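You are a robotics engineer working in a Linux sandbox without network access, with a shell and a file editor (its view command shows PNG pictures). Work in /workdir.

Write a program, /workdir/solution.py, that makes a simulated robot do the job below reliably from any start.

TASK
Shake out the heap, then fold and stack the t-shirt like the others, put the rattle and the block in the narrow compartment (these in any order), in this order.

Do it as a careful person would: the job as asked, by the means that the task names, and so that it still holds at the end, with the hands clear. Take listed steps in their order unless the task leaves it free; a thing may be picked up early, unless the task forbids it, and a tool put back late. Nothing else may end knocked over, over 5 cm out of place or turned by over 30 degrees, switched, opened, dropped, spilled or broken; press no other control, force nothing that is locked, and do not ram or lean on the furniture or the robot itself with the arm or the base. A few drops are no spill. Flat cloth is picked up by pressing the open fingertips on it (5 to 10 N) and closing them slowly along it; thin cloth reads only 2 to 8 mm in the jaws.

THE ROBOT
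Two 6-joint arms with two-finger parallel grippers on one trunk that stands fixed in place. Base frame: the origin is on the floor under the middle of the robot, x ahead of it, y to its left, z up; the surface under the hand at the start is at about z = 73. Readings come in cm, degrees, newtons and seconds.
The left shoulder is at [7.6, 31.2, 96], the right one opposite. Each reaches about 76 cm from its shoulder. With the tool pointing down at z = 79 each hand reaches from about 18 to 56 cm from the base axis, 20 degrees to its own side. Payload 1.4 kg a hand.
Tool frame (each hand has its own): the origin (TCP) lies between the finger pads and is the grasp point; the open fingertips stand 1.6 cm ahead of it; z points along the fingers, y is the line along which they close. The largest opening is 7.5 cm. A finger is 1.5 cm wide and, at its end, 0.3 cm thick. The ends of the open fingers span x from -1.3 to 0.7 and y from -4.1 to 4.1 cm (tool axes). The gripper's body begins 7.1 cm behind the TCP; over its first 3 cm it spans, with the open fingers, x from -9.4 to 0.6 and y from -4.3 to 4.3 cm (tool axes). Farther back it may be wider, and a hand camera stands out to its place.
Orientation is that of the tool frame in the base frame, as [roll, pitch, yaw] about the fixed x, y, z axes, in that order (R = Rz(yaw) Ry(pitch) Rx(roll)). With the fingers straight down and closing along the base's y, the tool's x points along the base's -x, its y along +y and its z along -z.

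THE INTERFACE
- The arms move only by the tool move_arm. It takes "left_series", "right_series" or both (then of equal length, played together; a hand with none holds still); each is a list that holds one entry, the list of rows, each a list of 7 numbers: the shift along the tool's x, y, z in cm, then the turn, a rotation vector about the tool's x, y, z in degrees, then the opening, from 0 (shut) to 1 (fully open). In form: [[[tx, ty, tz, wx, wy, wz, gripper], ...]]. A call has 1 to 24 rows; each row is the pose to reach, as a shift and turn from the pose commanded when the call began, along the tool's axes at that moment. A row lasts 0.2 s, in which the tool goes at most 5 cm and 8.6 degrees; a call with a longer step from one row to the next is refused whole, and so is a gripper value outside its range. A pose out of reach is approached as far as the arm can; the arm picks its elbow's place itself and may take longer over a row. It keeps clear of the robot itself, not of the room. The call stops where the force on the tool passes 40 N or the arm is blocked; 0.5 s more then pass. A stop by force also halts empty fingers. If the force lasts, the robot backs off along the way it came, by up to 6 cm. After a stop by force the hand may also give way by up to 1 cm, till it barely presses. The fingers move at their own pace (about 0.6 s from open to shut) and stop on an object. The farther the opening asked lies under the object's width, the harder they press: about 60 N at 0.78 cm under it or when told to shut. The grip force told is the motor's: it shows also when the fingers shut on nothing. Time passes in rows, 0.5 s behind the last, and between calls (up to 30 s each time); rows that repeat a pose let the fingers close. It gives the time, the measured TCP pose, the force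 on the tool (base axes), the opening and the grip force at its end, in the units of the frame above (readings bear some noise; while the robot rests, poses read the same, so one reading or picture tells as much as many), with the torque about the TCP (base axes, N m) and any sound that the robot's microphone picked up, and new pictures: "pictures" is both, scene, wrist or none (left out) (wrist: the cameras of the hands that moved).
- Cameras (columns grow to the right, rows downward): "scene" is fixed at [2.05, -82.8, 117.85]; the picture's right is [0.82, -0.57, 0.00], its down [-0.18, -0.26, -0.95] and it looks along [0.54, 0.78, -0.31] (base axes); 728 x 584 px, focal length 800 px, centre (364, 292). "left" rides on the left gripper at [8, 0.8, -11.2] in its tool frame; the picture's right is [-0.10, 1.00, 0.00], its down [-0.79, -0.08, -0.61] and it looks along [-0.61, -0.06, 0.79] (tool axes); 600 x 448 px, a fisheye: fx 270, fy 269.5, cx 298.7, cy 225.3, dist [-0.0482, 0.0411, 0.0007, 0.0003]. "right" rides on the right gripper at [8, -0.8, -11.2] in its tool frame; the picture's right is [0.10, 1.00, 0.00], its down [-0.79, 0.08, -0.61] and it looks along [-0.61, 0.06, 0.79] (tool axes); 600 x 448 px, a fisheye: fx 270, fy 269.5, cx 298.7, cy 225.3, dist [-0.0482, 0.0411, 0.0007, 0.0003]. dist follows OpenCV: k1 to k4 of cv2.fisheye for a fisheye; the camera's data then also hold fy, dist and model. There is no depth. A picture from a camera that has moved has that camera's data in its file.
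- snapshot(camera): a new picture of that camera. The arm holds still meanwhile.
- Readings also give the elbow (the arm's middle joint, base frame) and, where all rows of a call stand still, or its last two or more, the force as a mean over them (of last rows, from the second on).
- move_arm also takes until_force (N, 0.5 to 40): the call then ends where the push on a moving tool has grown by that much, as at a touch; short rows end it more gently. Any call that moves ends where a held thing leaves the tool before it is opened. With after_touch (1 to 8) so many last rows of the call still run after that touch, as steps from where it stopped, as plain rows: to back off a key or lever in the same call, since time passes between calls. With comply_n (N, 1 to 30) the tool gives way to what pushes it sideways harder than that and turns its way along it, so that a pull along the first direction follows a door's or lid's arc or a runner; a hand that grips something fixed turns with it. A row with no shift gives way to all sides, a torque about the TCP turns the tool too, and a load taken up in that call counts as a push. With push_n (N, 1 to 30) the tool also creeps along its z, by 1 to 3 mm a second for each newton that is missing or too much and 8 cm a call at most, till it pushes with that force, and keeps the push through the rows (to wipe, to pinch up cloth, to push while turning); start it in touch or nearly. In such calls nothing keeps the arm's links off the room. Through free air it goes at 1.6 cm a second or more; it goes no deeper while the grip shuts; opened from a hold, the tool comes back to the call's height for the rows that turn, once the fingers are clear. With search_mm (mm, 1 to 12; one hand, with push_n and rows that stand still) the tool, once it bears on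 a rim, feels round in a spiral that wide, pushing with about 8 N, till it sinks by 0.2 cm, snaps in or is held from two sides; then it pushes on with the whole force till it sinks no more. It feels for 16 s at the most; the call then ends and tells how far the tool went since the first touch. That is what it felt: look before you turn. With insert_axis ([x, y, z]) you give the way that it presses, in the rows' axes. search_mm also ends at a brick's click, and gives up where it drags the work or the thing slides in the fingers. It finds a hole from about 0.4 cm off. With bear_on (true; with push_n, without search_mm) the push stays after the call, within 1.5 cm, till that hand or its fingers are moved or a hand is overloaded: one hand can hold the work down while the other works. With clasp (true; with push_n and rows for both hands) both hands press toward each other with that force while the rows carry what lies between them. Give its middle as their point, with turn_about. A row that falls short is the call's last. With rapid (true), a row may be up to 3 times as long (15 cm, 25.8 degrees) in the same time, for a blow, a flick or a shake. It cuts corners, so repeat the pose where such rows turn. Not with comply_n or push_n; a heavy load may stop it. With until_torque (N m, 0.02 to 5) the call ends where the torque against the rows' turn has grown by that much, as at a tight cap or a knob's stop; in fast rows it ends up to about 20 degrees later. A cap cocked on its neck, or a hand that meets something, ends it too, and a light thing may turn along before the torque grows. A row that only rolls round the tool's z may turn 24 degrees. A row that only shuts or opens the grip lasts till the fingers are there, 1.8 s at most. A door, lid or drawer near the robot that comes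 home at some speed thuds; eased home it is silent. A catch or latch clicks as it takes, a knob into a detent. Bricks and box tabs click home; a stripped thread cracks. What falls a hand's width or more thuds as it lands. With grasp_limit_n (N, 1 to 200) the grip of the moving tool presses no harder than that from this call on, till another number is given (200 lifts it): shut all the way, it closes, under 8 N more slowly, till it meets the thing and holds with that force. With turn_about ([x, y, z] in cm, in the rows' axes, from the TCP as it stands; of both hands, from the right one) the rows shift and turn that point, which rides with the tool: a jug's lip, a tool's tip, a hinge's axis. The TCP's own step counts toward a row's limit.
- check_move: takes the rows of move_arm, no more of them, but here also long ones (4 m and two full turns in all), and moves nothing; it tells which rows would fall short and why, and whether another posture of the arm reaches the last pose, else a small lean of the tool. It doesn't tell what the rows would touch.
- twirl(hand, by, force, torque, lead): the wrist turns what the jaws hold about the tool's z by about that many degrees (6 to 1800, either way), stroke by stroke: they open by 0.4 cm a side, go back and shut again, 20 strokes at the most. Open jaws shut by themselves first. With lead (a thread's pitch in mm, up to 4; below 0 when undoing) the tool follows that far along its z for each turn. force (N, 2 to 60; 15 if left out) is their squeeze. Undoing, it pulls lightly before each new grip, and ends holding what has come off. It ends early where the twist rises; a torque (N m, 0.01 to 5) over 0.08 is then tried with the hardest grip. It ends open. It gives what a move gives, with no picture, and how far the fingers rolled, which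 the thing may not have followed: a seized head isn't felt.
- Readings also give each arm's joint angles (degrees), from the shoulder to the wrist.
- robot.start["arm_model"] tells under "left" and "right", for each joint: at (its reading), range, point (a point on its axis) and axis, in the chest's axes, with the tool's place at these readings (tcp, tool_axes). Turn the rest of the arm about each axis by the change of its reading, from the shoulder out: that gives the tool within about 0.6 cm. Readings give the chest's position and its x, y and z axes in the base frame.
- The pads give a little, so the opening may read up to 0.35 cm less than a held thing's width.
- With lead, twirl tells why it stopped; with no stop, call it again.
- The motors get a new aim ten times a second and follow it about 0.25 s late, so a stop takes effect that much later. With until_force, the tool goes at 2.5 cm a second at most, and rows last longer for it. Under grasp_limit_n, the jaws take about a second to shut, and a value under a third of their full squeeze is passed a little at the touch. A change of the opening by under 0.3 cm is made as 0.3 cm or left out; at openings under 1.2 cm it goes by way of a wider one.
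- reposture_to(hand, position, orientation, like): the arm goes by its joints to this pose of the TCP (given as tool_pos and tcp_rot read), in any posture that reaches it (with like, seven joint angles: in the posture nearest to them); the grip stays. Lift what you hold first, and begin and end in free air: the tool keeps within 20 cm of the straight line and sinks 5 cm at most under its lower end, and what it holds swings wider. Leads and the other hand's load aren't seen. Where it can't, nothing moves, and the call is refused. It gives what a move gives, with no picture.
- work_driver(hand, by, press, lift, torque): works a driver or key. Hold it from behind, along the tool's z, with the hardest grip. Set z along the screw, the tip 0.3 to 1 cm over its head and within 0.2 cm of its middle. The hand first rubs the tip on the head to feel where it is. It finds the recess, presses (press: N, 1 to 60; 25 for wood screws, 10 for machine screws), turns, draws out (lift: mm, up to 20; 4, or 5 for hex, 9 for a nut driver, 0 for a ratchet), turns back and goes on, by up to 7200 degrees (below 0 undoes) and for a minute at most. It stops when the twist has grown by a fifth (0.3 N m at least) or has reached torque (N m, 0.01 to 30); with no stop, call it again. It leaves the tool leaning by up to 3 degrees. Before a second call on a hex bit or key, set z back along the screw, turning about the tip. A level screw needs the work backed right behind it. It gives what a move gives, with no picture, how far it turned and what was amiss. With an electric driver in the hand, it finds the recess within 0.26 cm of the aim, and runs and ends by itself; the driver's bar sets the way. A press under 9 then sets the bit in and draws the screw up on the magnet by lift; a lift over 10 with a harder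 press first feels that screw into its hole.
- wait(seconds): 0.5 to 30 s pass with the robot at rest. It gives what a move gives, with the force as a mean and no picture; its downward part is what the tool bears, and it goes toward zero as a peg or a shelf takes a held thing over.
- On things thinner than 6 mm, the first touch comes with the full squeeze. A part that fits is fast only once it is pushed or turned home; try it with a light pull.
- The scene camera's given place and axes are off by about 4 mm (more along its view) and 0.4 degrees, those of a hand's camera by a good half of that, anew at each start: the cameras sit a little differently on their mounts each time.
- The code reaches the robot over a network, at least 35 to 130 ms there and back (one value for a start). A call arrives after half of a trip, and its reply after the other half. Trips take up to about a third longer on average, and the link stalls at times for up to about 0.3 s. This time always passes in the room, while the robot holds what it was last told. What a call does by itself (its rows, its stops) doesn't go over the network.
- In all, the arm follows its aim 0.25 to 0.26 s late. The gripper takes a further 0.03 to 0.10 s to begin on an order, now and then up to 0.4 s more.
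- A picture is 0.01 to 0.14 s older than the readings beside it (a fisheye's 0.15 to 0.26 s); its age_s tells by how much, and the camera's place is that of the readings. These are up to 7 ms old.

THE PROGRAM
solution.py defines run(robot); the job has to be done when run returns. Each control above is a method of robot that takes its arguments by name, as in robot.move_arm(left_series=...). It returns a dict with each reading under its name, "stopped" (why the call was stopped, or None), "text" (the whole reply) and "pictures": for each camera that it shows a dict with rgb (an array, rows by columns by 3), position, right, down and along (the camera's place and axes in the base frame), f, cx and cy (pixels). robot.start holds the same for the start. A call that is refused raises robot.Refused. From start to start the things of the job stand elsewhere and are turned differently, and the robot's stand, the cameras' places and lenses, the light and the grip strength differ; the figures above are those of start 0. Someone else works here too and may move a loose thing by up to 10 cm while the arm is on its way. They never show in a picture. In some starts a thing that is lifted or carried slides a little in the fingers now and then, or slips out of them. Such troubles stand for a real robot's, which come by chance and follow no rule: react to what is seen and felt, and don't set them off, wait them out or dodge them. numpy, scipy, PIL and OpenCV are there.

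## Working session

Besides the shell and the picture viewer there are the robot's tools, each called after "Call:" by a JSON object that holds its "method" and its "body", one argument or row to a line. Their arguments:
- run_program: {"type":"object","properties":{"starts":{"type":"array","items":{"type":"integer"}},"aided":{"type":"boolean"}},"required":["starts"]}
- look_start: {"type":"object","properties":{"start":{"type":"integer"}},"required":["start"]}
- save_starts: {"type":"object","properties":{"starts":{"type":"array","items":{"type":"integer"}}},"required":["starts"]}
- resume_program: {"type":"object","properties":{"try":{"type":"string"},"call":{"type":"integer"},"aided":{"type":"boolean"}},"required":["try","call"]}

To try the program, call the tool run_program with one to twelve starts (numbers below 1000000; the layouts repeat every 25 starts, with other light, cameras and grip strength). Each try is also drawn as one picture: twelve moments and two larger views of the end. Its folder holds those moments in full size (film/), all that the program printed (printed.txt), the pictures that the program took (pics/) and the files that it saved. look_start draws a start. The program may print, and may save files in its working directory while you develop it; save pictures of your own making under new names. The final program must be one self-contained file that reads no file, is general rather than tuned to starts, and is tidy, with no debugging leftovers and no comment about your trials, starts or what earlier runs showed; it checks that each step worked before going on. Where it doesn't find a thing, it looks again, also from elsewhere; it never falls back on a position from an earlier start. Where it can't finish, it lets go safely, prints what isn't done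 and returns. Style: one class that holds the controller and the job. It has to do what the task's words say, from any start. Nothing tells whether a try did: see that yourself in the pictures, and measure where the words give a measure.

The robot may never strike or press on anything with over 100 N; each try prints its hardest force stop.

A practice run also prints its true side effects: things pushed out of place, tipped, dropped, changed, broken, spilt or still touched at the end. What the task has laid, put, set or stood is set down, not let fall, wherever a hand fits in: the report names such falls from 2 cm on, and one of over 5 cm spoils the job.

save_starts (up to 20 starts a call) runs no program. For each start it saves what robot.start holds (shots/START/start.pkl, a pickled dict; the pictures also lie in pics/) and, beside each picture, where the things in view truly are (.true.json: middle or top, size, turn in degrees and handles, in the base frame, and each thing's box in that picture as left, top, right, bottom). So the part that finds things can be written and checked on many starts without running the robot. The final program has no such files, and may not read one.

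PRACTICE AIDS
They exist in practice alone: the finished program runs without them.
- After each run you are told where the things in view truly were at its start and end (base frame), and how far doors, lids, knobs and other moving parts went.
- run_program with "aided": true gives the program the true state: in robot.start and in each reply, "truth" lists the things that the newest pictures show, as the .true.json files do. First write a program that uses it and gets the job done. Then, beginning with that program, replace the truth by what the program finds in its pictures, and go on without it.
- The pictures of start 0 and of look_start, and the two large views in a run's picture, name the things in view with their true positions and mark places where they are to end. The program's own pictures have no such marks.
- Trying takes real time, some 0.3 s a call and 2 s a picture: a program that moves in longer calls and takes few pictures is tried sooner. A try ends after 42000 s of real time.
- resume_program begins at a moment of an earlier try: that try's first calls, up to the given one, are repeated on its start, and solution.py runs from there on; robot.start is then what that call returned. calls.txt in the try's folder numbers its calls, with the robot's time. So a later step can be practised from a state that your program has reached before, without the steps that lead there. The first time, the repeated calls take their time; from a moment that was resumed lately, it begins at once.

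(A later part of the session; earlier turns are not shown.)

```bash
cd /workdir/dev; cat s/p2.py; diff s022/p3.py s/p3.py; cat wrap.py var.py; ls ../runs
```

```text
    # ---- Seeing ----

    def camera_mount(self, hand):
        """The place and axes of a hand's camera, in tool axes."""
        picture, (tip, rot) = self.reading["pictures"][hand], self.read_pose(hand)
        return (picture["position"] - tip) @ rot, np.array([picture[key] for key in ("right", "down", "along")]) @ rot

    def camera(self, view):
        (eye, axes), (tip, rot) = self.mount[view.hand], self.pose(view.hand, view.joints)
        return tip + rot @ eye, axes @ rot.T

    def on_plane(self, view, pixels, z):
        eye, axes = self.camera(view)
        rays = to_rays(view.picture, pixels) @ axes
        return eye + rays * (z - eye[2]) / np.minimum(rays[..., 2:], -1e-3)

    def from_above(self, view, z, *masks):
        """Masks of a picture on the plan view, for things at height z."""
        eye, axes = self.camera(view)
        pixels = to_pixels(view.picture, (GRID + np.float32(z * UP - eye)) @ np.float32(axes.T))
        return [cv2.remap(mask.astype(np.float32), pixels, None, cv2.INTER_LINEAR) > 0.5 for mask in masks]

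    def unhidden(self, view, pixels):
        """The part of a picture in which neither the hand nor the robot's beam is in the way."""
        free = np.ones(pixels.shape[:2], np.uint8)
        eye, axes = self.mount[view.hand]
        free[length(pixels - [view.picture["cx"], view.picture["cy"]]) > 290] = 0
        free[296:, 100:500] = 0
        for side in (1, -1):
            finger = np.array([[x, side * (self.width(view.hand) / 2 + y), z]
                               for xs, ys, z in (((-1.2, 1.2), (-0.3, 0.7), 0.3), ((-9.3, 1.1), (-0.3, 3), -8.7))
                               for x in xs for y in ys])
            cv2.fillConvexPoly(free, cv2.convexHull(np.int32(to_pixels(view.picture, (finger - eye) @ axes.T))), 0)
        for z in (80, 83, 86):
            if z < self.camera(view)[0][2]:
                free[outside(self.on_plane(view, pixels, z), *BEAM_OUTLINE) < 1] = 0
        return free > 0

    def interpret(self, hand, picture):
        """Sort a picture's pixels by their colour against that of the table, which is grey."""
        view = SimpleNamespace(hand=hand, picture=picture, joints=self.joints(hand, measured=True))
        pixels = np.dstack(np.indices(picture["rgb"].shape[:2])[::-1])
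        ground = self.on_plane(view, pixels, TABLE_Z)
        view.seen = self.unhidden(view, pixels)
        zone = view.seen & (length(ground) < 72 if self.table is None else outside(ground, *self.table, TABLE_SIZE) < 0)
        zone = zone if zone.sum() > 500 else view.seen
        logs = np.log(cv2.GaussianBlur(picture["rgb"].astype(np.float32), (0, 0), 1.0) + 6)
        light, red, blue = logs[..., 1], logs[..., 0] - logs[..., 1], logs[..., 2] - logs[..., 1]
        green = -0.62 * red - 0.38 * blue
        lit = zone & (light > np.percentile(light[zone], 95) - 0.9) & (logs.min(2) < np.log(250))
        grey = lit & (np.abs(green - commonest(green[lit & (red - blue < 0.3)], -0.12, 0.075)) < 0.02)
        grey = grey & (red - blue < np.percentile((red - blue)[grey], 15) + 0.06) if grey.any() else zone
        view.brightness = np.exp(np.median(light[grey]))
        light, red, blue, green = (channel - np.median(channel[grey]) for channel in (light, red, blue, green))
        bright = view.seen & (light > -1.6)
        view.table = view.seen & (np.abs(red) < 0.06) & (np.abs(blue) < 0.06) & (np.abs(light + 0.15) < 0.5)
        view.warm = red - blue > 0.035
        view.cloth = bright & (green > 0.07) & (red < -0.02) & (blue < 0.1)
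        view.blue = bright & (blue - red > 0.45) & (blue > 0.1)
        view.red = bright & (red > 0.3) & (red + blue > 0.05)
        view.reddish = bright & (red > 0.11)
        view.wood = bright & (red > 0.08) & (blue < -0.17) & ~view.red
        view.pink = bright & (red > 0.11) & (red + blue > 0.03) & (light > -0.6)
        return view

    def look(self, hands):
        """Fresh views from resting hands, taken again while one is badly exposed."""
        for _ in range(3):
            self.send({hand: [self.aim[hand]] for hand in hands}, pictures="wrist")
            views = [self.interpret(hand, self.reading["pictures"][hand]) for hand in hands]
            if all(45 < view.brightness < 215 for view in views):
                break
        return views

    def viewpoint(self, hand, points):
        """The cost and pose of a hand's steepest and closest free view of a polygon."""
        points = np.linspace(points, np.roll(points, 1, 0), 32 // len(points), endpoint=False).reshape(-1, 3)
        picture, (eye, axes) = self.robot.start["pictures"][hand], self.mount[hand]
        middle = (points.max(0) + points.min(0)) / 2
        heading = azimuth(middle - ROOT[hand])
        back, height, roll, spin = combinations(range(-16, 57, 8), range(20, 57, 4), range(-24, 25, 12), range(-120, 121, 15))
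        eyes = middle - back[:, None] * toward(heading) + height[:, None] * UP
        rots = turn("z", heading) @ turn("xzy", roll, spin, -np.degrees(np.arctan2(back, height))) @ DOWN @ turn("y", 16)
        tips = eyes - rots @ eye
        _, balls, gap = self.room(hand, tips, rots)
        blocked = (gap < 1) | (self.from_wall(tips) < 4) | (tips[:, 2] < 88)
        x, y = (to_pixels(picture, (points - eyes[:, None]) @ rots @ axes.T) - [picture["cx"], picture["cy"]]).T
        spare = np.min([y + 220, 285 - np.hypot(x, y), np.clip(1.7 * np.abs(x) - 85, -47, 70) - y], (0, 1))
        cost = (np.maximum(20 - spare, 0) + 30 * np.abs(back) / height + 0.3 * height
                + 0.1 * np.abs(roll) + 0.04 * np.abs(spin) + 1e3 * blocked)
        return cost.min(), (tips[cost.argmin()], rots[cost.argmin()])

    def view_of(self, points, hands=HANDS):
        options = {hand: self.viewpoint(hand, points) for hand in hands}
        hand = min(hands, key=lambda hand: options[hand][0])
        self.opening[hand] = 0.0
        self.reach({hand: options[hand][1]})
        return self.look([hand])[0]

    def survey(self, sweep=0):
        """Views over all that lies before the robot; another sweep looks from other places."""
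        views = []
        self.opening = dict.fromkeys(HANDS, 0.0)
        for stop in (((10, 20), (35, 25)), ((-15, 30), (-5, 25)), ((-40, 25), (-35, 5))):
            self.travel({hand: (ROOT[hand] + 23 * toward(heading - 12 * sweep) + (12 - 4 * sweep) * UP,
                                tool(heading - 12 * sweep, lean, 25 * sweep)) for hand, (heading, lean) in zip(HANDS, stop)})
            views += self.look(HANDS)
        return views

    def patches(self, view, mask, z, ground=None):
        """Outlines, at height z, of the patches that are wholly in view and lie on the given ground."""
        found = []
        for outline in outlines(mask)[:8]:
            patch = filled(mask.shape, [cv2.convexHull(outline)])
            ring = morph(patch, cv2.MORPH_DILATE, 7) & ~morph(patch, cv2.MORPH_DILATE, 3)
            inside = outline.min() > 1 and np.all(outline.max(0) < np.array(mask.shape[::-1]) - 2)
            whole = inside and len(outline) > 12 and view.seen[morph(patch, cv2.MORPH_DILATE, 2)].all()
            if whole and (ground is None or ground[ring].mean() > 0.35):
                found.append(self.on_plane(view, outline, z))
        return [outline for outline in found if self.table is None
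                or outside(outline.mean(0), *self.table, TABLE_SIZE) < 2]

    def see_rattle(self, view, ground):
        """Middle and direction of the rattle, whose ends are two blue knobs."""
        knobs = map(centroid, self.patches(view, morph(view.blue, cv2.MORPH_CLOSE, 1), MIDDLE_Z["rattle"], ground))
        knobs = [middle for middle, area in knobs if 4 < area < 60]
        pairs = [(a, b) for i, a in enumerate(knobs) for b in knobs[:i] if 5.5 < length(a - b) < 11.5]
        return next((((a + b) / 2, unit(a - b)) for a, b in pairs), None)

    def see_block(self, view, ground):
        """Middle and direction of the block: what its outline covers at both its foot and its top."""
        eye, z = self.camera(view)[0], MIDDLE_Z["block"]
        blurred = self.patches(view, morph(grown(view.red, view.reddish), cv2.MORPH_CLOSE, 3), z, view.table)
        for outline in blurred + self.patches(view, morph(view.red, cv2.MORPH_CLOSE, 3), z, ground):
            foot, top = (cv2.convexHull(np.float32(outline + (eye - outline) * rise / (eye[2] - z))[:, :2].copy())
                         for rise in (-1.8, 1.8))
            area, square = cv2.intersectConvexConvex(foot, top)
            if 7 < area < 30:
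                _, sides, angle = cv2.minAreaRect(square)
                if max(sides) < 1.7 * min(sides):
                    hull = cv2.convexHull(np.float32(outline[:, :2]), returnPoints=False)[:, 0]
                    return centroid(outline[hull])[0], toward(angle)
        return None

    def see_toys(self, view, ground):
        found = {"rattle": self.see_rattle(view, ground), "block": self.see_block(view, ground)}
        return {name: toy for name, toy in found.items() if toy is not None}

    def landmarks(self, view):
        found = {name: toy[0] for name, toy in self.see_toys(view, view.table).items()}
        for name, mask in (("heap", view.cloth), ("pile", view.pink)):
            for middle, area in map(centroid, self.patches(view, morph(mask, cv2.MORPH_OPEN, 1), MIDDLE_Z[name])[:2]):
                if 180 < area < 520:
                    found[name] = middle
        return {name: middle for name, middle in found.items() if length(middle) < 110}

    def calibrate(self, views):
        """Find the joints' offsets that make all views agree on where the things lie."""
        sights = []
        for view in views:
            eye, axes = self.camera(view)
            sights.append({name: (middle, axes @ unit(middle - eye)) for name, middle in self.landmarks(view).items()})
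        names = sorted({name for sight in sights for name in sight})
        guesses = [np.median([sight[name][0] for sight in sights if name in sight], 0) for name in names]
        usual = np.array([0.0, 45, 75, 60, 0, 0])
        spread = np.r_[[0.5, 0.7, 0.9, 2.7, 1.2, 2.0, 0.35, 0.3, 0.25] * 2, [20] * 2 * len(names)]

        def misfit(scaled):
            x = scaled * spread
            for hand, errors in zip(HANDS, (x[:9], x[9:18])):
                self.joint_error[hand] = errors[:6]
                self.root[hand] = ROOT[hand] + errors[6:] + forward(usual)[0] - forward(usual + errors[:6] + sag(usual))[0]
            places = {name: guess + np.r_[shift, 0] for name, guess, shift in zip(names, guesses, x[18:].reshape(-1, 2))}
            misses = [scaled]
            for view, sight in zip(views, sights):
                eye, axes = self.camera(view)
                for name, (_, ray) in sight.items():
                    miss = np.degrees(axes @ unit(places[name] - eye) - ray) / (0.25 if name in TOYS else 0.5)
                    misses.append(miss / (1 + miss @ miss / 9) ** 0.4)
            return np.concatenate(misses)

        misfit(least_squares(misfit, np.zeros(len(spread)), ftol=1e-4, max_nfev=40).x)
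        return dict(zip(names, guesses))

    def see_table(self, views, around):
        """Middle of the table and the direction of the wall behind it."""
        top = seen = 0
        for view in views:
            masks = self.from_above(view, TABLE_Z, view.table & ~view.warm | view.cloth | view.blue, view.seen)
            top, seen = top + masks[0], seen + masks[1]
        evidence = (2 * top - seen) / np.maximum(seen, 1.5)
        rough = azimuth(fit_rectangle(evidence, TABLE_SIZE, around, range(-84, 85, 4))[1])
        return fit_rectangle(evidence, TABLE_SIZE, around, rough + np.arange(-3, 3.1, 0.5))

    def see_tray(self, views):
        """Middle of the tray and the direction of its narrow compartment, or None."""
        evidence = wood = pile = 0
        for view in views:
            body = morph(view.wood | view.pink | view.red, cv2.MORPH_OPEN, 1)
            foot, bare_foot = self.from_above(view, TABLE_Z, body, view.table)
            top, bare_top, wooden, soft = self.from_above(view, RIM_Z, body, view.table, view.wood, view.pink | view.cloth)
            evidence = evidence + 1.0 * (foot & top) - 1.0 * (bare_foot | bare_top)
            wood, pile = wood | wooden, pile | soft
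        solid = morph((evidence > 0) & (outside(GRID, *self.table, TABLE_SIZE) < -0.5), cv2.MORPH_CLOSE, 3)
        body = filled(solid.shape, [cv2.convexHull(outline) for outline in outlines(solid)[:1]])
        wood, pile = GRID[body & (wood > 0)], GRID[body & (pile > 0)]
        if min(len(wood), len(pile)) < 40 * CELLS_PER_CM ** 2:
            return None
        evidence = np.where(body & (evidence >= 0), 1.0, -1.0 * (evidence < 0) * ~morph(body, cv2.MORPH_ERODE, 8))
        rough = azimuth(wood.mean(0) - pile.mean(0))
        rough = azimuth(fit_rectangle(evidence, TRAY_SIZE, GRID[body].mean(0), rough + np.arange(-60, 61, 5))[1])
        return fit_rectangle(evidence, TRAY_SIZE, GRID[body].mean(0), rough + np.arange(-4, 4.1, 0.5))

    def see_cloth(self, area, z):
        """The points of the plan view that the shirt covers, taking its edges to lie at height z."""
        for _ in range(3):
            view = self.view_of(area)
            mask, seen = self.from_above(view, z, view.cloth, view.seen)
            parts = outlines(morph(mask & (outside(GRID, *self.table, TABLE_SIZE) < 2), cv2.MORPH_OPEN, 1))
            mask = filled(mask.shape, [part for part in parts if cv2.contourArea(part) > 0.15 * cv2.contourArea(parts[0])])
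            found = mask.sum() > 120 * CELLS_PER_CM ** 2
            if found and seen[morph(mask, cv2.MORPH_DILATE, 1)].all():
                break
            area = 1.25 * (area - area.mean(0)) + at((GRID[mask] if found else area).mean(0), z)
        if not found:
            raise RuntimeError("the shirt is not in view")
        return GRID[mask].astype(float)

    def see_pile(self, view):
        """Middle and direction of the pile's top shirt."""
        expected = self.pile()
        pink, seen = self.from_above(view, PILE_Z, view.pink, view.seen)
        evidence = (2.0 * pink - seen) * (outside(GRID, *expected, PILE_SIZE) < 6)
        if np.count_nonzero(evidence > 0) < 150 * CELLS_PER_CM ** 2:
            return expected
        return fit_rectangle(evidence, PILE_SIZE - 1, expected[0], azimuth(expected[1]) + np.arange(-8, 9, 2))

    def note_toys(self, views):
        """Remember where the toys lie on the table, each from the steepest view of it."""
        sights = [(length(toy[0] - self.camera(view)[0]), name, toy)
                  for view in views for name, toy in self.see_toys(view, view.table).items()]
        self.toys.update({name: toy for _, name, toy in sorted(sights, key=lambda sight: -sight[0])})

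    def take_stock(self):
        """Calibrate the arms and find the table, the heap, the tray and the toys."""
        views = []
        for sweep in (0, 1, -1):
            views += self.survey(sweep)
            things = self.calibrate(views)
            if "heap" in things:
                self.table = self.see_table(views, things["heap"])
                self.tray = self.see_tray(views)
                self.note_toys(views)
            if self.tray is not None and len(self.toys) == len(TOYS):
                break
        if self.tray is None:
            raise RuntimeError("the heap or the tray was not found")
        views.append(self.view_of(corners(*self.tray, TRAY_SIZE + 6) + RIM_Z * UP, ["right"]))
        views += [self.view_of(ring(things["heap"], 16), [hand]) for hand in HANDS[::-1]]
        self.heap = self.calibrate(views).get("heap", things["heap"])
        self.table = self.see_table(views, self.heap)
        self.home = self.tray = self.see_tray(views) or self.tray
        self.note_toys(views)

164c164
<         held = self.pinch(grips, 0.55, 15)
---
>         held = self.pinch(grips, 0.55, 15, 0.17)
217,218c217,218
<     def brush(self, shirt, strokes, z):
<         """Hold the shirt down near its hem with the left hand and stroke it flat with the right."""
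---
>     def brush(self, shirt, strokes, height):
>         """Hold the shirt down near its hem with the left hand, and sweep its flaps open with the right, just above it."""
221c221
<         anchor, first = spot(shirt, 3, 5.5, TABLE_Z + 0.2), spot(shirt, *strokes[0][0], z)
---
>         points = {hand: spot(shirt, *place, TABLE_Z + 0.5) for hand, place in zip(HANDS, ((3, 5.5), strokes[0][0]))}
223c223,227
<                                for hand, point in zip(HANDS, (anchor, first))})
---
>                                for hand, point in points.items()})
> 
>         def through(*places):
>             return [{"right": (spot(shirt, *place, z), rots["right"])} for place, z in places]
> 
225,226c229,232
<         self.reach({"left": (anchor + 6 * UP, rots["left"]), "right": (first + 6 * UP, rots["right"])})
<         self.lower({"left": (anchor, rots["left"])})
---
>         self.reach({hand: (points[hand] + 6 * UP, rots[hand]) for hand in HANDS})
>         self.lower({hand: (points[hand], rots[hand]) for hand in HANDS})
>         level = self.measured("right")[2] + height
>         self.shift(["right"], 4 * UP)
228,230c234,235
<             stations = [{"right": (spot(shirt, *place, z + rise), rots["right"])}
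<                         for place, rise in ((start, 5), (start, 0.8), (start, 0), (end, 0), (end, 6))]
<             self.trace(stations[:2], 3.5)
---
>             self.trace(through((start, level + 5), (start, level + 0.8)), 3.5)
>             droop = level + 1.1 - self.measured("right")[2]
232,233c237,238
<                 self.trace(stations[2:], 2.5)
<         self.trace([{"right": (spot(shirt, *place, z + 7), rots["right"])} for place in (strokes[-1][1], (-8, 27))])
---
>                 self.trace(through((start, level + droop), (end, level + droop), (end, level + 6)), 2.5)
>         self.trace(through((strokes[-1][1], level + 7), ((-8, 27), level + 7)))
242c247
<         """Stroke the laid shirt till it lies open. Returns its frame."""
---
>         """Stroke the laid shirt toward its collar and its left sleeve till it lies open. Returns its frame."""
246,248c251,254
<         for z in (74.1, 73.8, 73.5):
<             shirt = self.align(cloth, shirt, 15)
<             self.brush(shirt, [((-2.8, 10), (-5, 39)), ((-2, 15), (21, 33.5))], z)
---
>         shirt, lies_open = self.align(cloth, shirt, 15), False
>         to_collar, to_sleeve = ((-2.8, 10), (-5, 39)), ((-2, 15), (21, 33.5))
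>         for height in (0.7, 0.55, 0.4):
>             self.brush(shirt, [((3, 21), (23, 29))] if lies_open else [to_collar, to_sleeve], height)
251,253c257,262
<             if self.covers(cloth, shirt, (11, 3), (11, 16), (16, 26), (11, 31), (6, 34.5)):
<                 return shirt
<         raise RuntimeError("the shirt does not lie open")
---
>             lies_open = self.covers(cloth, shirt, (11, 3), (11, 16), (11, 31), (6, 34.5))
>             if lies_open and within(shirt, cloth)[0].max() > 20:
>                 break
>         if not lies_open:
>             raise RuntimeError("the shirt does not lie open")
>         return shirt
267c276,288
<     def fold_sleeve(self, shirt, cloth, side):
---
>     def fold_hem(self, shirt, cloth, side, level, target):
>         out = -side * left_of(shirt[1])
>         point = farthest(cloth[np.abs(within(shirt, cloth)[1] - level) < 0.7], out) - 3.2 * out
>         self.fold_edge(point, -out, spot(shirt, target, level, 74.6), 0.7, 4)
> 
>     def fold_side(self, shirt, cloth, side):
>         """Fold one side in along a line that is measured from its edge: first the hem, then the sleeve."""
>         x, y = within(shirt, cloth)
>         hem, waist = (np.max(side * x[np.abs(y - level) < 1], initial=0) for level in (5, 15))
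>         line = waist - 5.4 if waist > 12 else 8.9
>         if hem > 11:
>             self.fold_hem(shirt, cloth, side, 5, side * (hem - self.flap))
>             cloth = self.see_shirt(shirt)
271c292
<         self.fold_edge(point, -out, spot(shirt, 18.3 * side - 1.3 - x, y + 1, 75.5 + 0.3 * side), 0.5, 0.7 * (abs(x) - 8))
---
>         self.fold_edge(point, -out, spot(shirt, 2 * line * side - x, y + 1, 75.5 + 0.3 * side), 0.5, 0.7 * (abs(x) - 8))
274c295
<         """Fold in the sleeves, then the sides near the hem, till a straight strip is left. Returns its points."""
---
>         """Fold in both sides, and whatever sticks out again, till a straight strip is left. Returns its points."""
279,280c300
<             y -= y.min()
<             if y.max() < 31:
---
>             if np.ptp(y) < 31 or abs(y.min()) > 6:
284,285d303
<             for side in sleeves:
<                 self.fold_sleeve(shirt, cloth, side)
286a305
>                 self.fold_side(shirt, cloth, sleeves[0])
289,290c308,309
<             widths = {side: np.percentile(side * (x[y < 14] - middle), 99.7) for side in (1, -1)}
<             if sum(widths.values()) < max(17, np.ptp(chest) - 1) + 1 + 0.6 * max(0, len(folded) - 1):
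---
>             widths = {side: np.percentile(side * (x[y < 13] - middle), 99.7) for side in (1, -1)}
>             if sum(widths.values()) < max(17.5, np.ptp(chest)) + 1 + 0.6 * len(folded):
294,297c313,314
<             out = -side * left_of(shirt[1])
<             level = max(4.5, y[(y < 14) & (side * (x - middle) > min(8.3, widths[side] - 1))].mean())
<             point = farthest(cloth[np.abs(y - level) < 0.7], out) - 3.2 * out
<             self.fold_edge(point, -out, spot(shirt, middle + 5.3 * side, within(shirt, point)[1], 74.6), 0.7, 3.5)
---
>             level = max(y.min() + 4.5, y[(y < 13) & (side * (x - middle) > min(8.3, widths[side] - 1))].mean())
>             self.fold_hem(shirt, cloth, side, level, middle + 4.3 * side)
381c398
<                 + 20 * np.maximum(0.5 - self.from_wall(corners(*moved, TRAY_SIZE)).min(0), 0))
---
>                 + 20 * np.maximum(1.2 - self.from_wall(corners(*moved, TRAY_SIZE)).min(0), 0))
415a433
>                 self.settle({"right": at(tips[-1], self.measured("right")[2])})
468a487,495
>     def search_toys(self, names):
>         """Look over the table, stretch by stretch and from other places, till these toys are found."""
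>         for right in (-13, 13, -40, 40):
>             if not set(names) <= self.toys.keys():
>                 self.toys.update(self.see_toys(self.view_of(ring(spot(self.table, right, 0), 22)), None))
>         for sweep in (0, 1):
>             if not set(names) <= self.toys.keys():
>                 self.note_toys(self.survey(sweep))
> 
474,476c501
<         for sweep in (0, 1):
<             if name not in self.toys:
<                 self.note_toys(self.survey(sweep))
---
>         self.search_toys([name])
480,484d504
<     def find_missing(self):
<         for name in TOYS:
<             if name not in self.toys:
<                 self.find_toy(name)
< 
505,509d524
<         self.trace([{hand: (down + 4 * UP, there)}], 3)
<         self.settle({hand: down + 4 * UP})
<         self.shift([hand], -3.8 * UP, step=1.0)
<         self.jaws([hand], min(1.0, (self.width(hand) + 1.6) / JAWS))
<         self.shift([hand], 2 * UP - 2 * there[:, 2], 12 * UP - 2 * there[:, 2], step=3)
510a526,537
>         self.set_down(hand, down, there)
> 
>     def set_down(self, hand, tip, rot):
>         """Lower a held toy in small steps till it bears the hand, and let it go."""
>         self.trace([{hand: (tip + 4.5 * UP, rot)}], 3)
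>         self.settle({hand: tip + 4.5 * UP})
>         for drop in (2.7, 0.6, 0.6, 0.5, 0.4):
>             self.shift([hand], -drop * UP, step=1.0)
>             if self.measured(hand)[2] - self.pose(hand)[0][2] > 0.75:
>                 break
>         self.jaws([hand], min(1.0, (self.width(hand) + 1.6) / JAWS))
>         self.shift([hand], 2 * UP - 2 * rot[:, 2], 12 * UP - 2 * rot[:, 2], step=3)
547c574
<         self.find_missing()
---
>         self.search_toys(TOYS)
572,573d598
<         if not self.packed(name):
<             raise RuntimeError(f"the {name} is not in the compartment")
576c601
<         self.find_missing()
---
>         self.search_toys(TOYS)
578c603
<             loose = [name for name in TOYS if not self.packed(name)]
---
>             loose = [name for name in self.toys if not self.packed(name)]
580a606,608
>         for name in TOYS:
>             if not self.packed(name):
>                 raise RuntimeError(f"the {name} is not in the compartment")


import os, pickle, sys, time, traceback
def _stage():
    f = sys._getframe(); n = []
    while f:
        if hasattr(GiftPacker, f.f_code.co_name) and not f.f_code.co_name.startswith("_"): n.append(f.f_code.co_name)
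        f = f.f_back
    return [x for x in n[::-1] if x not in ("run", "send", "drive", "trace", "attempt", "work", "stack_shirt", "spread", "fill_compartment")]
class _Spy:
    def __init__(s, robot): s.robot = robot; s.start = robot.start; s.Refused = robot.Refused; s.file = open("log2.pkl", "wb"); s.n = 0; s.t0 = time.time()
    def put(s, **e): pickle.dump(dict(e, n=s.n, stage=_stage()), s.file); s.file.flush()
    def move_arm(s, **kw):
        st = _stage(); own = "pictures" in kw
        if not own and st:
            if st[-1] in ("shake_out", "shake", "stack", "turn_over"): kw["pictures"] = "both"
            elif st[-1] == "lower" or st[-2:] in (["pinch", "jaws"], ["take_toy", "jaws"], ["carry_toy", "jaws"], ["slide_tray", "jaws"]): kw["pictures"] = "wrist"
        r = s.robot.move_arm(**kw); s.n += 1; q = {k: v for k, v in r.items() if k != "text"}; g = s.g
        q["pictures"] = {c: dict(p, rgb=cv2.imencode(".png" if own else ".jpg", p["rgb"])[1]) for c, p in (r.get("pictures") or {}).items()}
        s.put(kind="move", kw=kw, r=q, aim=dict(g.aim), wall=time.time() - s.t0, cpu=time.process_time(),
              state=dict(table=g.table, tray=g.tray, toys=dict(g.toys), joint_error=dict(g.joint_error), root=dict(g.root), stacked=g.stacked))
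        return r
def _watch(name):
    f = getattr(GiftPacker, name); static = isinstance(GiftPacker.__dict__[name], staticmethod)
    def small(x):
        if isinstance(x, np.ndarray) and x.size > 200 or isinstance(x, SimpleNamespace): return None
        return [small(y) for y in x] if isinstance(x, (tuple, list)) else x
    def _w(self, *a, **k):
        out = f(*a, **k) if static else f(self, *a, **k)
        self.robot.put(kind=name, args=small(a), out=small(out)); return out
    _w.__name__ = name; setattr(GiftPacker, name, _w)
def run(robot):
    for n in "plan_shirt align axis pinch turn_over see_pile see_tray heap_grips take_toy stack slide_tray carry_toy".split():
        if hasattr(GiftPacker, n): _watch(n)
    spy = _Spy(robot); spy.put(kind="start", r=robot.start); g = spy.g = GiftPacker(spy)
    _variant(g, robot)
    try:
        g.work()
    except Exception:
        tb = traceback.format_exc(); spy.put(kind="error", text=tb); print("EXC", tb[-400:])

def _variant(g, robot):
    g.flap = (9.8, 11.3)[int(round(abs(robot.start["left_tool_pos"][0]) * 100)) % 2]; print("flap", g.flap)
    g.return_tray = lambda: g.attempt(g.bring_tray, g.clear_of_beam(g.home, 3 if outside(g.pile()[0] - g.tray[0] + g.home[0], *BEAM_OUTLINE) > 99 else 11), 1.2, tries=2)
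016_start122
016_start147
016_start172
016_start197
016_start22
016_start222
016_start247
016_start272
016_start297
016_start47
016_start72
016_start97
017_start122
017_start147
017_start172
017_start197
017_start22
017_start222
017_start247
017_start272
017_start297
017_start47
017_start72
017_start97
018_start122
018_start147
018_start172
018_start197
018_start22
018_start222
018_start247
018_start272
018_start297
018_start47
018_start72
018_start97
019_start0
019_start1
019_start10
019_start16
019_start19
019_start24
019_start25
019_start3
019_start4
019_start6
019_start8
019_start9
020_start0
020_start10
020_start15
020_start16
020_start18
020_start20
020_start22
020_start3
020_start4
020_start6
020_start8
020_start9
021_start13
021_start2
021_start21
021_start23
021_start26
021_start30
021_start31
021_start34
021_start39
021_start40
021_start45
021_start49
022_start28
022_start29
022_start33
022_start38
022_start43
022_start44
022_start48
022_start51
022_start56
022_start59
022_start70
022_start74
023_start13
023_start26
023_start28
023_start32
023_start33
023_start35
023_start36
023_start41
023_start44
023_start51
023_start59
023_start70
```

```bash
cd /workdir/dev; cat lg.py; cat fv.py; cat sv.py; cat bv.py
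```

```text
import sys,pickle,glob,os
exec(compile(''.join(open(f'/workdir/dev/s/p{i}.py').read() for i in (1,2,3)),'sol','exec'))
np.set_printoptions(precision=1,suppress=True,linewidth=220,legacy='1.25')
def starts(run,arg='all'): return [p.split('start')[1] for p in sorted(glob.glob(f'/workdir/runs/{run}_start*'),key=lambda p:int(p.split('start')[1].split('_')[0])%25)] if arg=='all' else arg.split(',')
class Log:
    def __init__(s,run,start):
        s.E=[];f=open(f'/workdir/runs/{run}_start{start}/log2.pkl','rb');s.name=start
        try:
            while 1: s.E.append(pickle.load(f))
        except Exception: pass
        s.M={e['n']:e for e in s.E if e['kind']=='move'};s.g=GiftPacker(SimpleNamespace(start=s.E[0]['r'],Refused=KeyError))
    def at(s,n):
        e=s.M[n];g=s.g;g.__dict__.update({k:(dict(v) if isinstance(v,dict) else v) for k,v in e['state'].items()});g.reading=e['r'];g.aim=dict(s.M.get(n+1,e)['aim']);return g
    def pic(s,n,c): p=s.M[n]['r']['pictures'][c];return dict(p,rgb=cv2.imdecode(p['rgb'],1))
    def hands(s,n): return [h for h in HANDS if h+'_series' in s.M[n]['kw']]
    def view(s,n,h=None): h=h or s.hands(n)[0];return s.at(n).interpret(h,s.pic(n,h))
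    def find(s,*words): return [n for n,e in s.M.items() if all(any(x in e['stage'] for x in w.split('|')) for w in words)]
    def truth(s,n,name):
        for k in list(range(n,0,-1))+list(range(n,len(s.M))):
            T=[t for t in s.M[k]['r'].get('truth') or [] if name in t['name']]
            if T: return max(T,key=lambda t:t.get('centre',[0,0,0])[2])
    def rec(s,kind): return [e for e in s.E if e['kind']==kind]
    def top(s,n,frame,z,half,W,h=None):
        h=h or s.hands(n)[0];g=s.at(n);p=s.pic(n,h);eye,ax=g.camera(SimpleNamespace(hand=h,joints=g.joints(h,True)));u=(np.arange(W)-W/2)*2*half/W
        im=cv2.remap(p['rgb'],to_pixels(p,(spot(frame,u[None],-u[:,None],z)-eye)@ax.T),None,cv2.INTER_CUBIC).astype(float)
        im=np.clip(im*150/max(30,np.median(im)),0,255).astype(np.uint8);cv2.putText(im,f'{s.name}:{n}{h[0]}',(2,14),0,.5,(255,0,0),1)
        return im,lambda X:tuple(int(W/2+k*v*W/2/half) for k,v in zip((1,-1),within(frame,X)))
def sheet(rows):
    n=max(map(len,rows));z=0*next(r[0] for r in rows if r);cv2.imwrite('/tmp/v.png',np.vstack([np.hstack(r+[z]*(n-len(r))) for r in rows])[...,::-1])
def grid(ims,c): sheet([ims[i:i+c] for i in range(0,len(ims),c)])
"""fv.py RUN starts: laid shirt, then the views of the fold stage, bundle and stack"""
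from lg import *
rows=[];N=10;W=192
for s in starts(*sys.argv[1:3]):
    L=Log(sys.argv[1],s);sh=L.rec('plan_shirt')[0]['out'];row=[];st=L.find('stack');u=lambda a:[n for n in a if n+1 not in a]
    f=u(L.find('look','fold_sides'));f=f if len(f)<=7 else f[:6]+f[-1:]
    ns=L.find('look','smooth')[:1]+f+[0]*(7-len(f))+L.find('look','see_bundle')[:1]+[n for n in L.find('look','find_tray') if st and n>st[-1]][:1];al=L.find('look')+[9999]
    for n in ns:
        if not n: row.append(np.zeros((W,W,3),np.uint8));continue
        S=L.M[n]['stage'];fr,z,half=(spot(sh,0,19),sh[1]),73.7,25
        if 'see_bundle' in S: fr,z,half=(spot(sh,0,10),-sh[1]),74.5,16
        if 'find_tray' in S: t=L.M[n+1]['state']['tray'];fr,z,half=(spot(t,0,PILE_IN_TRAY),t[1]),78.8,16
        im,px=L.top(n,fr,z,half,W);m=min(k for k in al if k>n)
        if 'find_tray' in S: cv2.polylines(im,[np.array([px(p) for p in corners(*fr,PILE_SIZE)])],True,(255,255,0),1)
        for k in L.find('lower'):
            if n<k<m:
                g=L.at(k)
                for h in L.hands(k): p,R=g.pose(h,g.joints(h,True));y=R[:,1]*g.width(h)/2;cv2.line(im,px(p-y),px(p+y),(255,0,0) if h=='right' else (0,0,255),1)
        row.append(im)
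    rows.append(row)
sheet(rows)
"""sv.py RUN starts [first count]: rectified shirt views with the next pinches"""
from lg import *
rows=[];first=int(sys.argv[3]) if len(sys.argv)>3 else 0;N=int(sys.argv[4]) if len(sys.argv)>4 else 9;per=max(1,6//N);W=1920//(N*per)
for s in starts(*sys.argv[1:3]):
    L=Log(sys.argv[1],s);sh=L.rec('plan_shirt')[0]['out'];row=[];ns=L.find('look','see_shirt|see_bundle|heap_grips|see_heap');st=L.find('stack')
    ns=[n for n in ns if n+1 not in ns];hp=[n for n in ns if 'pick_heap' in L.M[n]['stage']];ns=[n for n in ns if n not in hp[:-1]]
    ns+=[n for n in L.find('look','find_tray') if st and n>st[-1]][:1]
    for n,m in list(zip(ns,ns[1:]+[9999]))[first:][:N]:
        S=L.M[n]['stage'];fr,z,half=(spot(sh,0,19),sh[1]),73.7,26
        if 'pick_heap' in S: fr,half=(np.array(L.truth(n,'green')['centre']),L.M[n]['state']['table'][1]),20
        if 'see_bundle' in S: fr,z,half=(spot(sh,0,10),-sh[1]),74.5,18
        if 'find_tray' in S: fr,z,half=L.M[n]['state']['tray'],78.3,21
        im,px=L.top(n,fr,z,half,W)
        for k in L.find('lower'):
            if n<k<m:
                g=L.at(k)
                for h in L.hands(k): p,R=g.pose(h,g.joints(h,True));y=R[:,1]*g.width(h)/2;cv2.line(im,px(p-y),px(p+y),(255,0,0) if h=='right' else (0,0,255),2)
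        row.append(im)
    rows.append(row+[np.zeros((W,W,3),np.uint8)]*(N-len(row)))
grid(sum(rows,[]),N*per)
"""bv.py RUN starts: strip, bundle, and stack views"""
from lg import *
ims=[]
for s in starts(*sys.argv[1:3]):
    L=Log(sys.argv[1],s);sh=L.rec('plan_shirt')[0]['out'];W=320;z=np.zeros((W,W,3),np.uint8);st=L.find('stack')
    a=L.find('look','see_shirt')[-1:];b=L.find('look','see_bundle')[:1];c=[n for n in L.find('look','find_tray') if st and n>st[-1]][:1]
    for ns,kind in ((a,0),(b,1),(c,2)):
        if not ns: ims.append(z);continue
        n=ns[0];fr,zz,half=[((spot(sh,0,20),sh[1]),74,22),((spot(sh,0,11),-sh[1]),74.5,17),(None,78.3,17)][kind]
        if kind==2: t=L.M[n+1]['state']['tray'];fr=spot(t,0,PILE_IN_TRAY),t[1]
        im,px=L.top(n,fr,zz,half,W)
        for k in [k for k in L.find('lower') if k>n][:1]:
            g=L.at(k)
            for h in L.hands(k): p,R=g.pose(h,g.joints(h,True));y=R[:,1]*g.width(h)/2;cv2.line(im,px(p-y),px(p+y),(255,0,0) if h=='right' else (0,0,255),2)
        if kind==2:
            cv2.polylines(im,[np.array([px(p) for p in corners(*fr,PILE_SIZE)])],True,(255,255,0),1)
            print(s,[(t['name'],t.get('centre'),t.get('size'),t.get('turn')) for t in L.M[n]['r'].get('truth') or [] if 'shirt' in t['name']])
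        ims.append(im)
grid(ims,6)
```

```bash
cd /workdir/dev; python3 fv.py 022 29,38,43,56,48,74 2>&1 | tail -20
```

```text
(no output)
```

View /tmp/v.png

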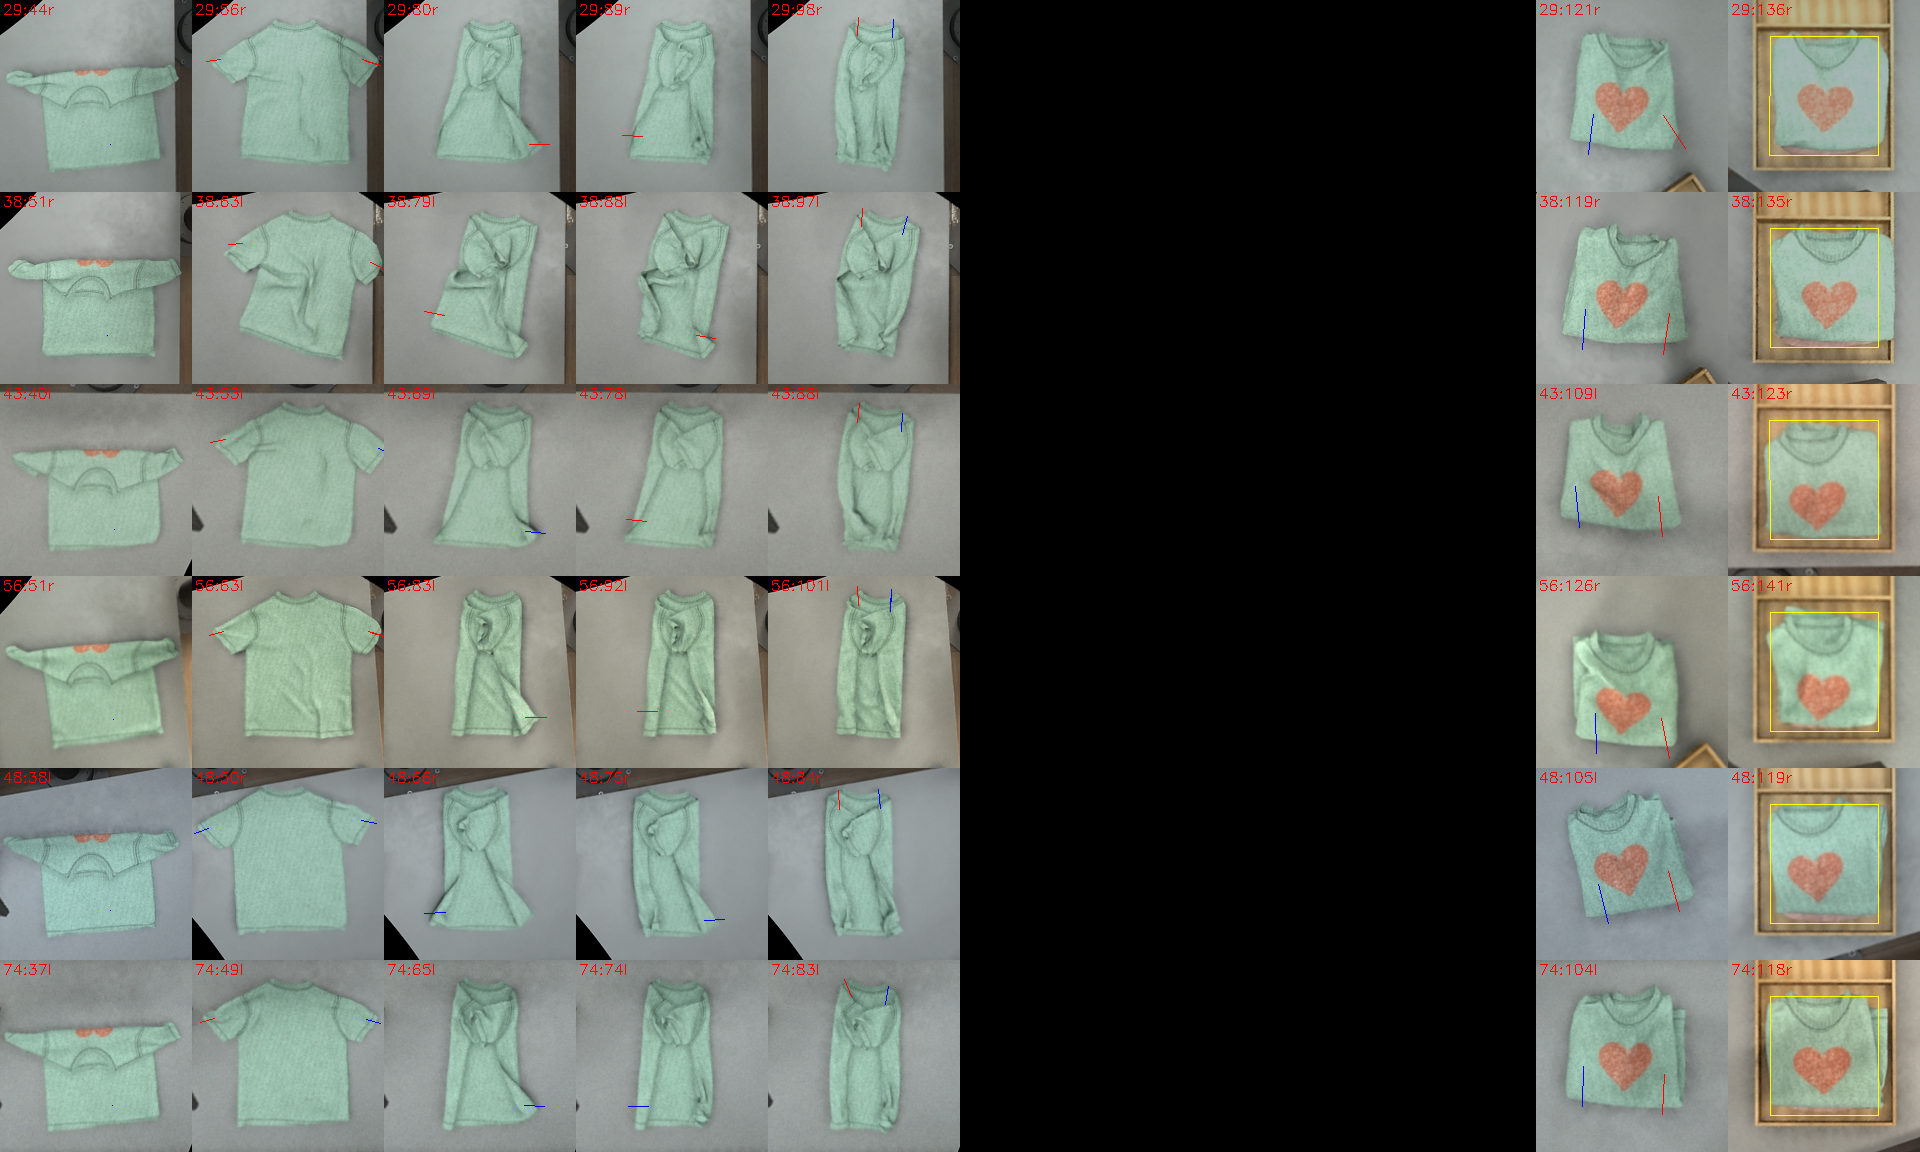

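```bash
cd /workdir/dev; python3 fv.py 022 28,33,44,51,59,70 2>&1 | tail -20; cp /tmp/v.png /tmp/v1.png; python3 fv.py 021 13,2,21,23,26,30 2>&1 | tail; cp /tmp/v.png /tmp/v2.png;  python3 fv.py 021 31,34,39,40,45,49 2>&1 | tail; cp /tmp/v.png /tmp/v3.png
```

```text
(no output)
```

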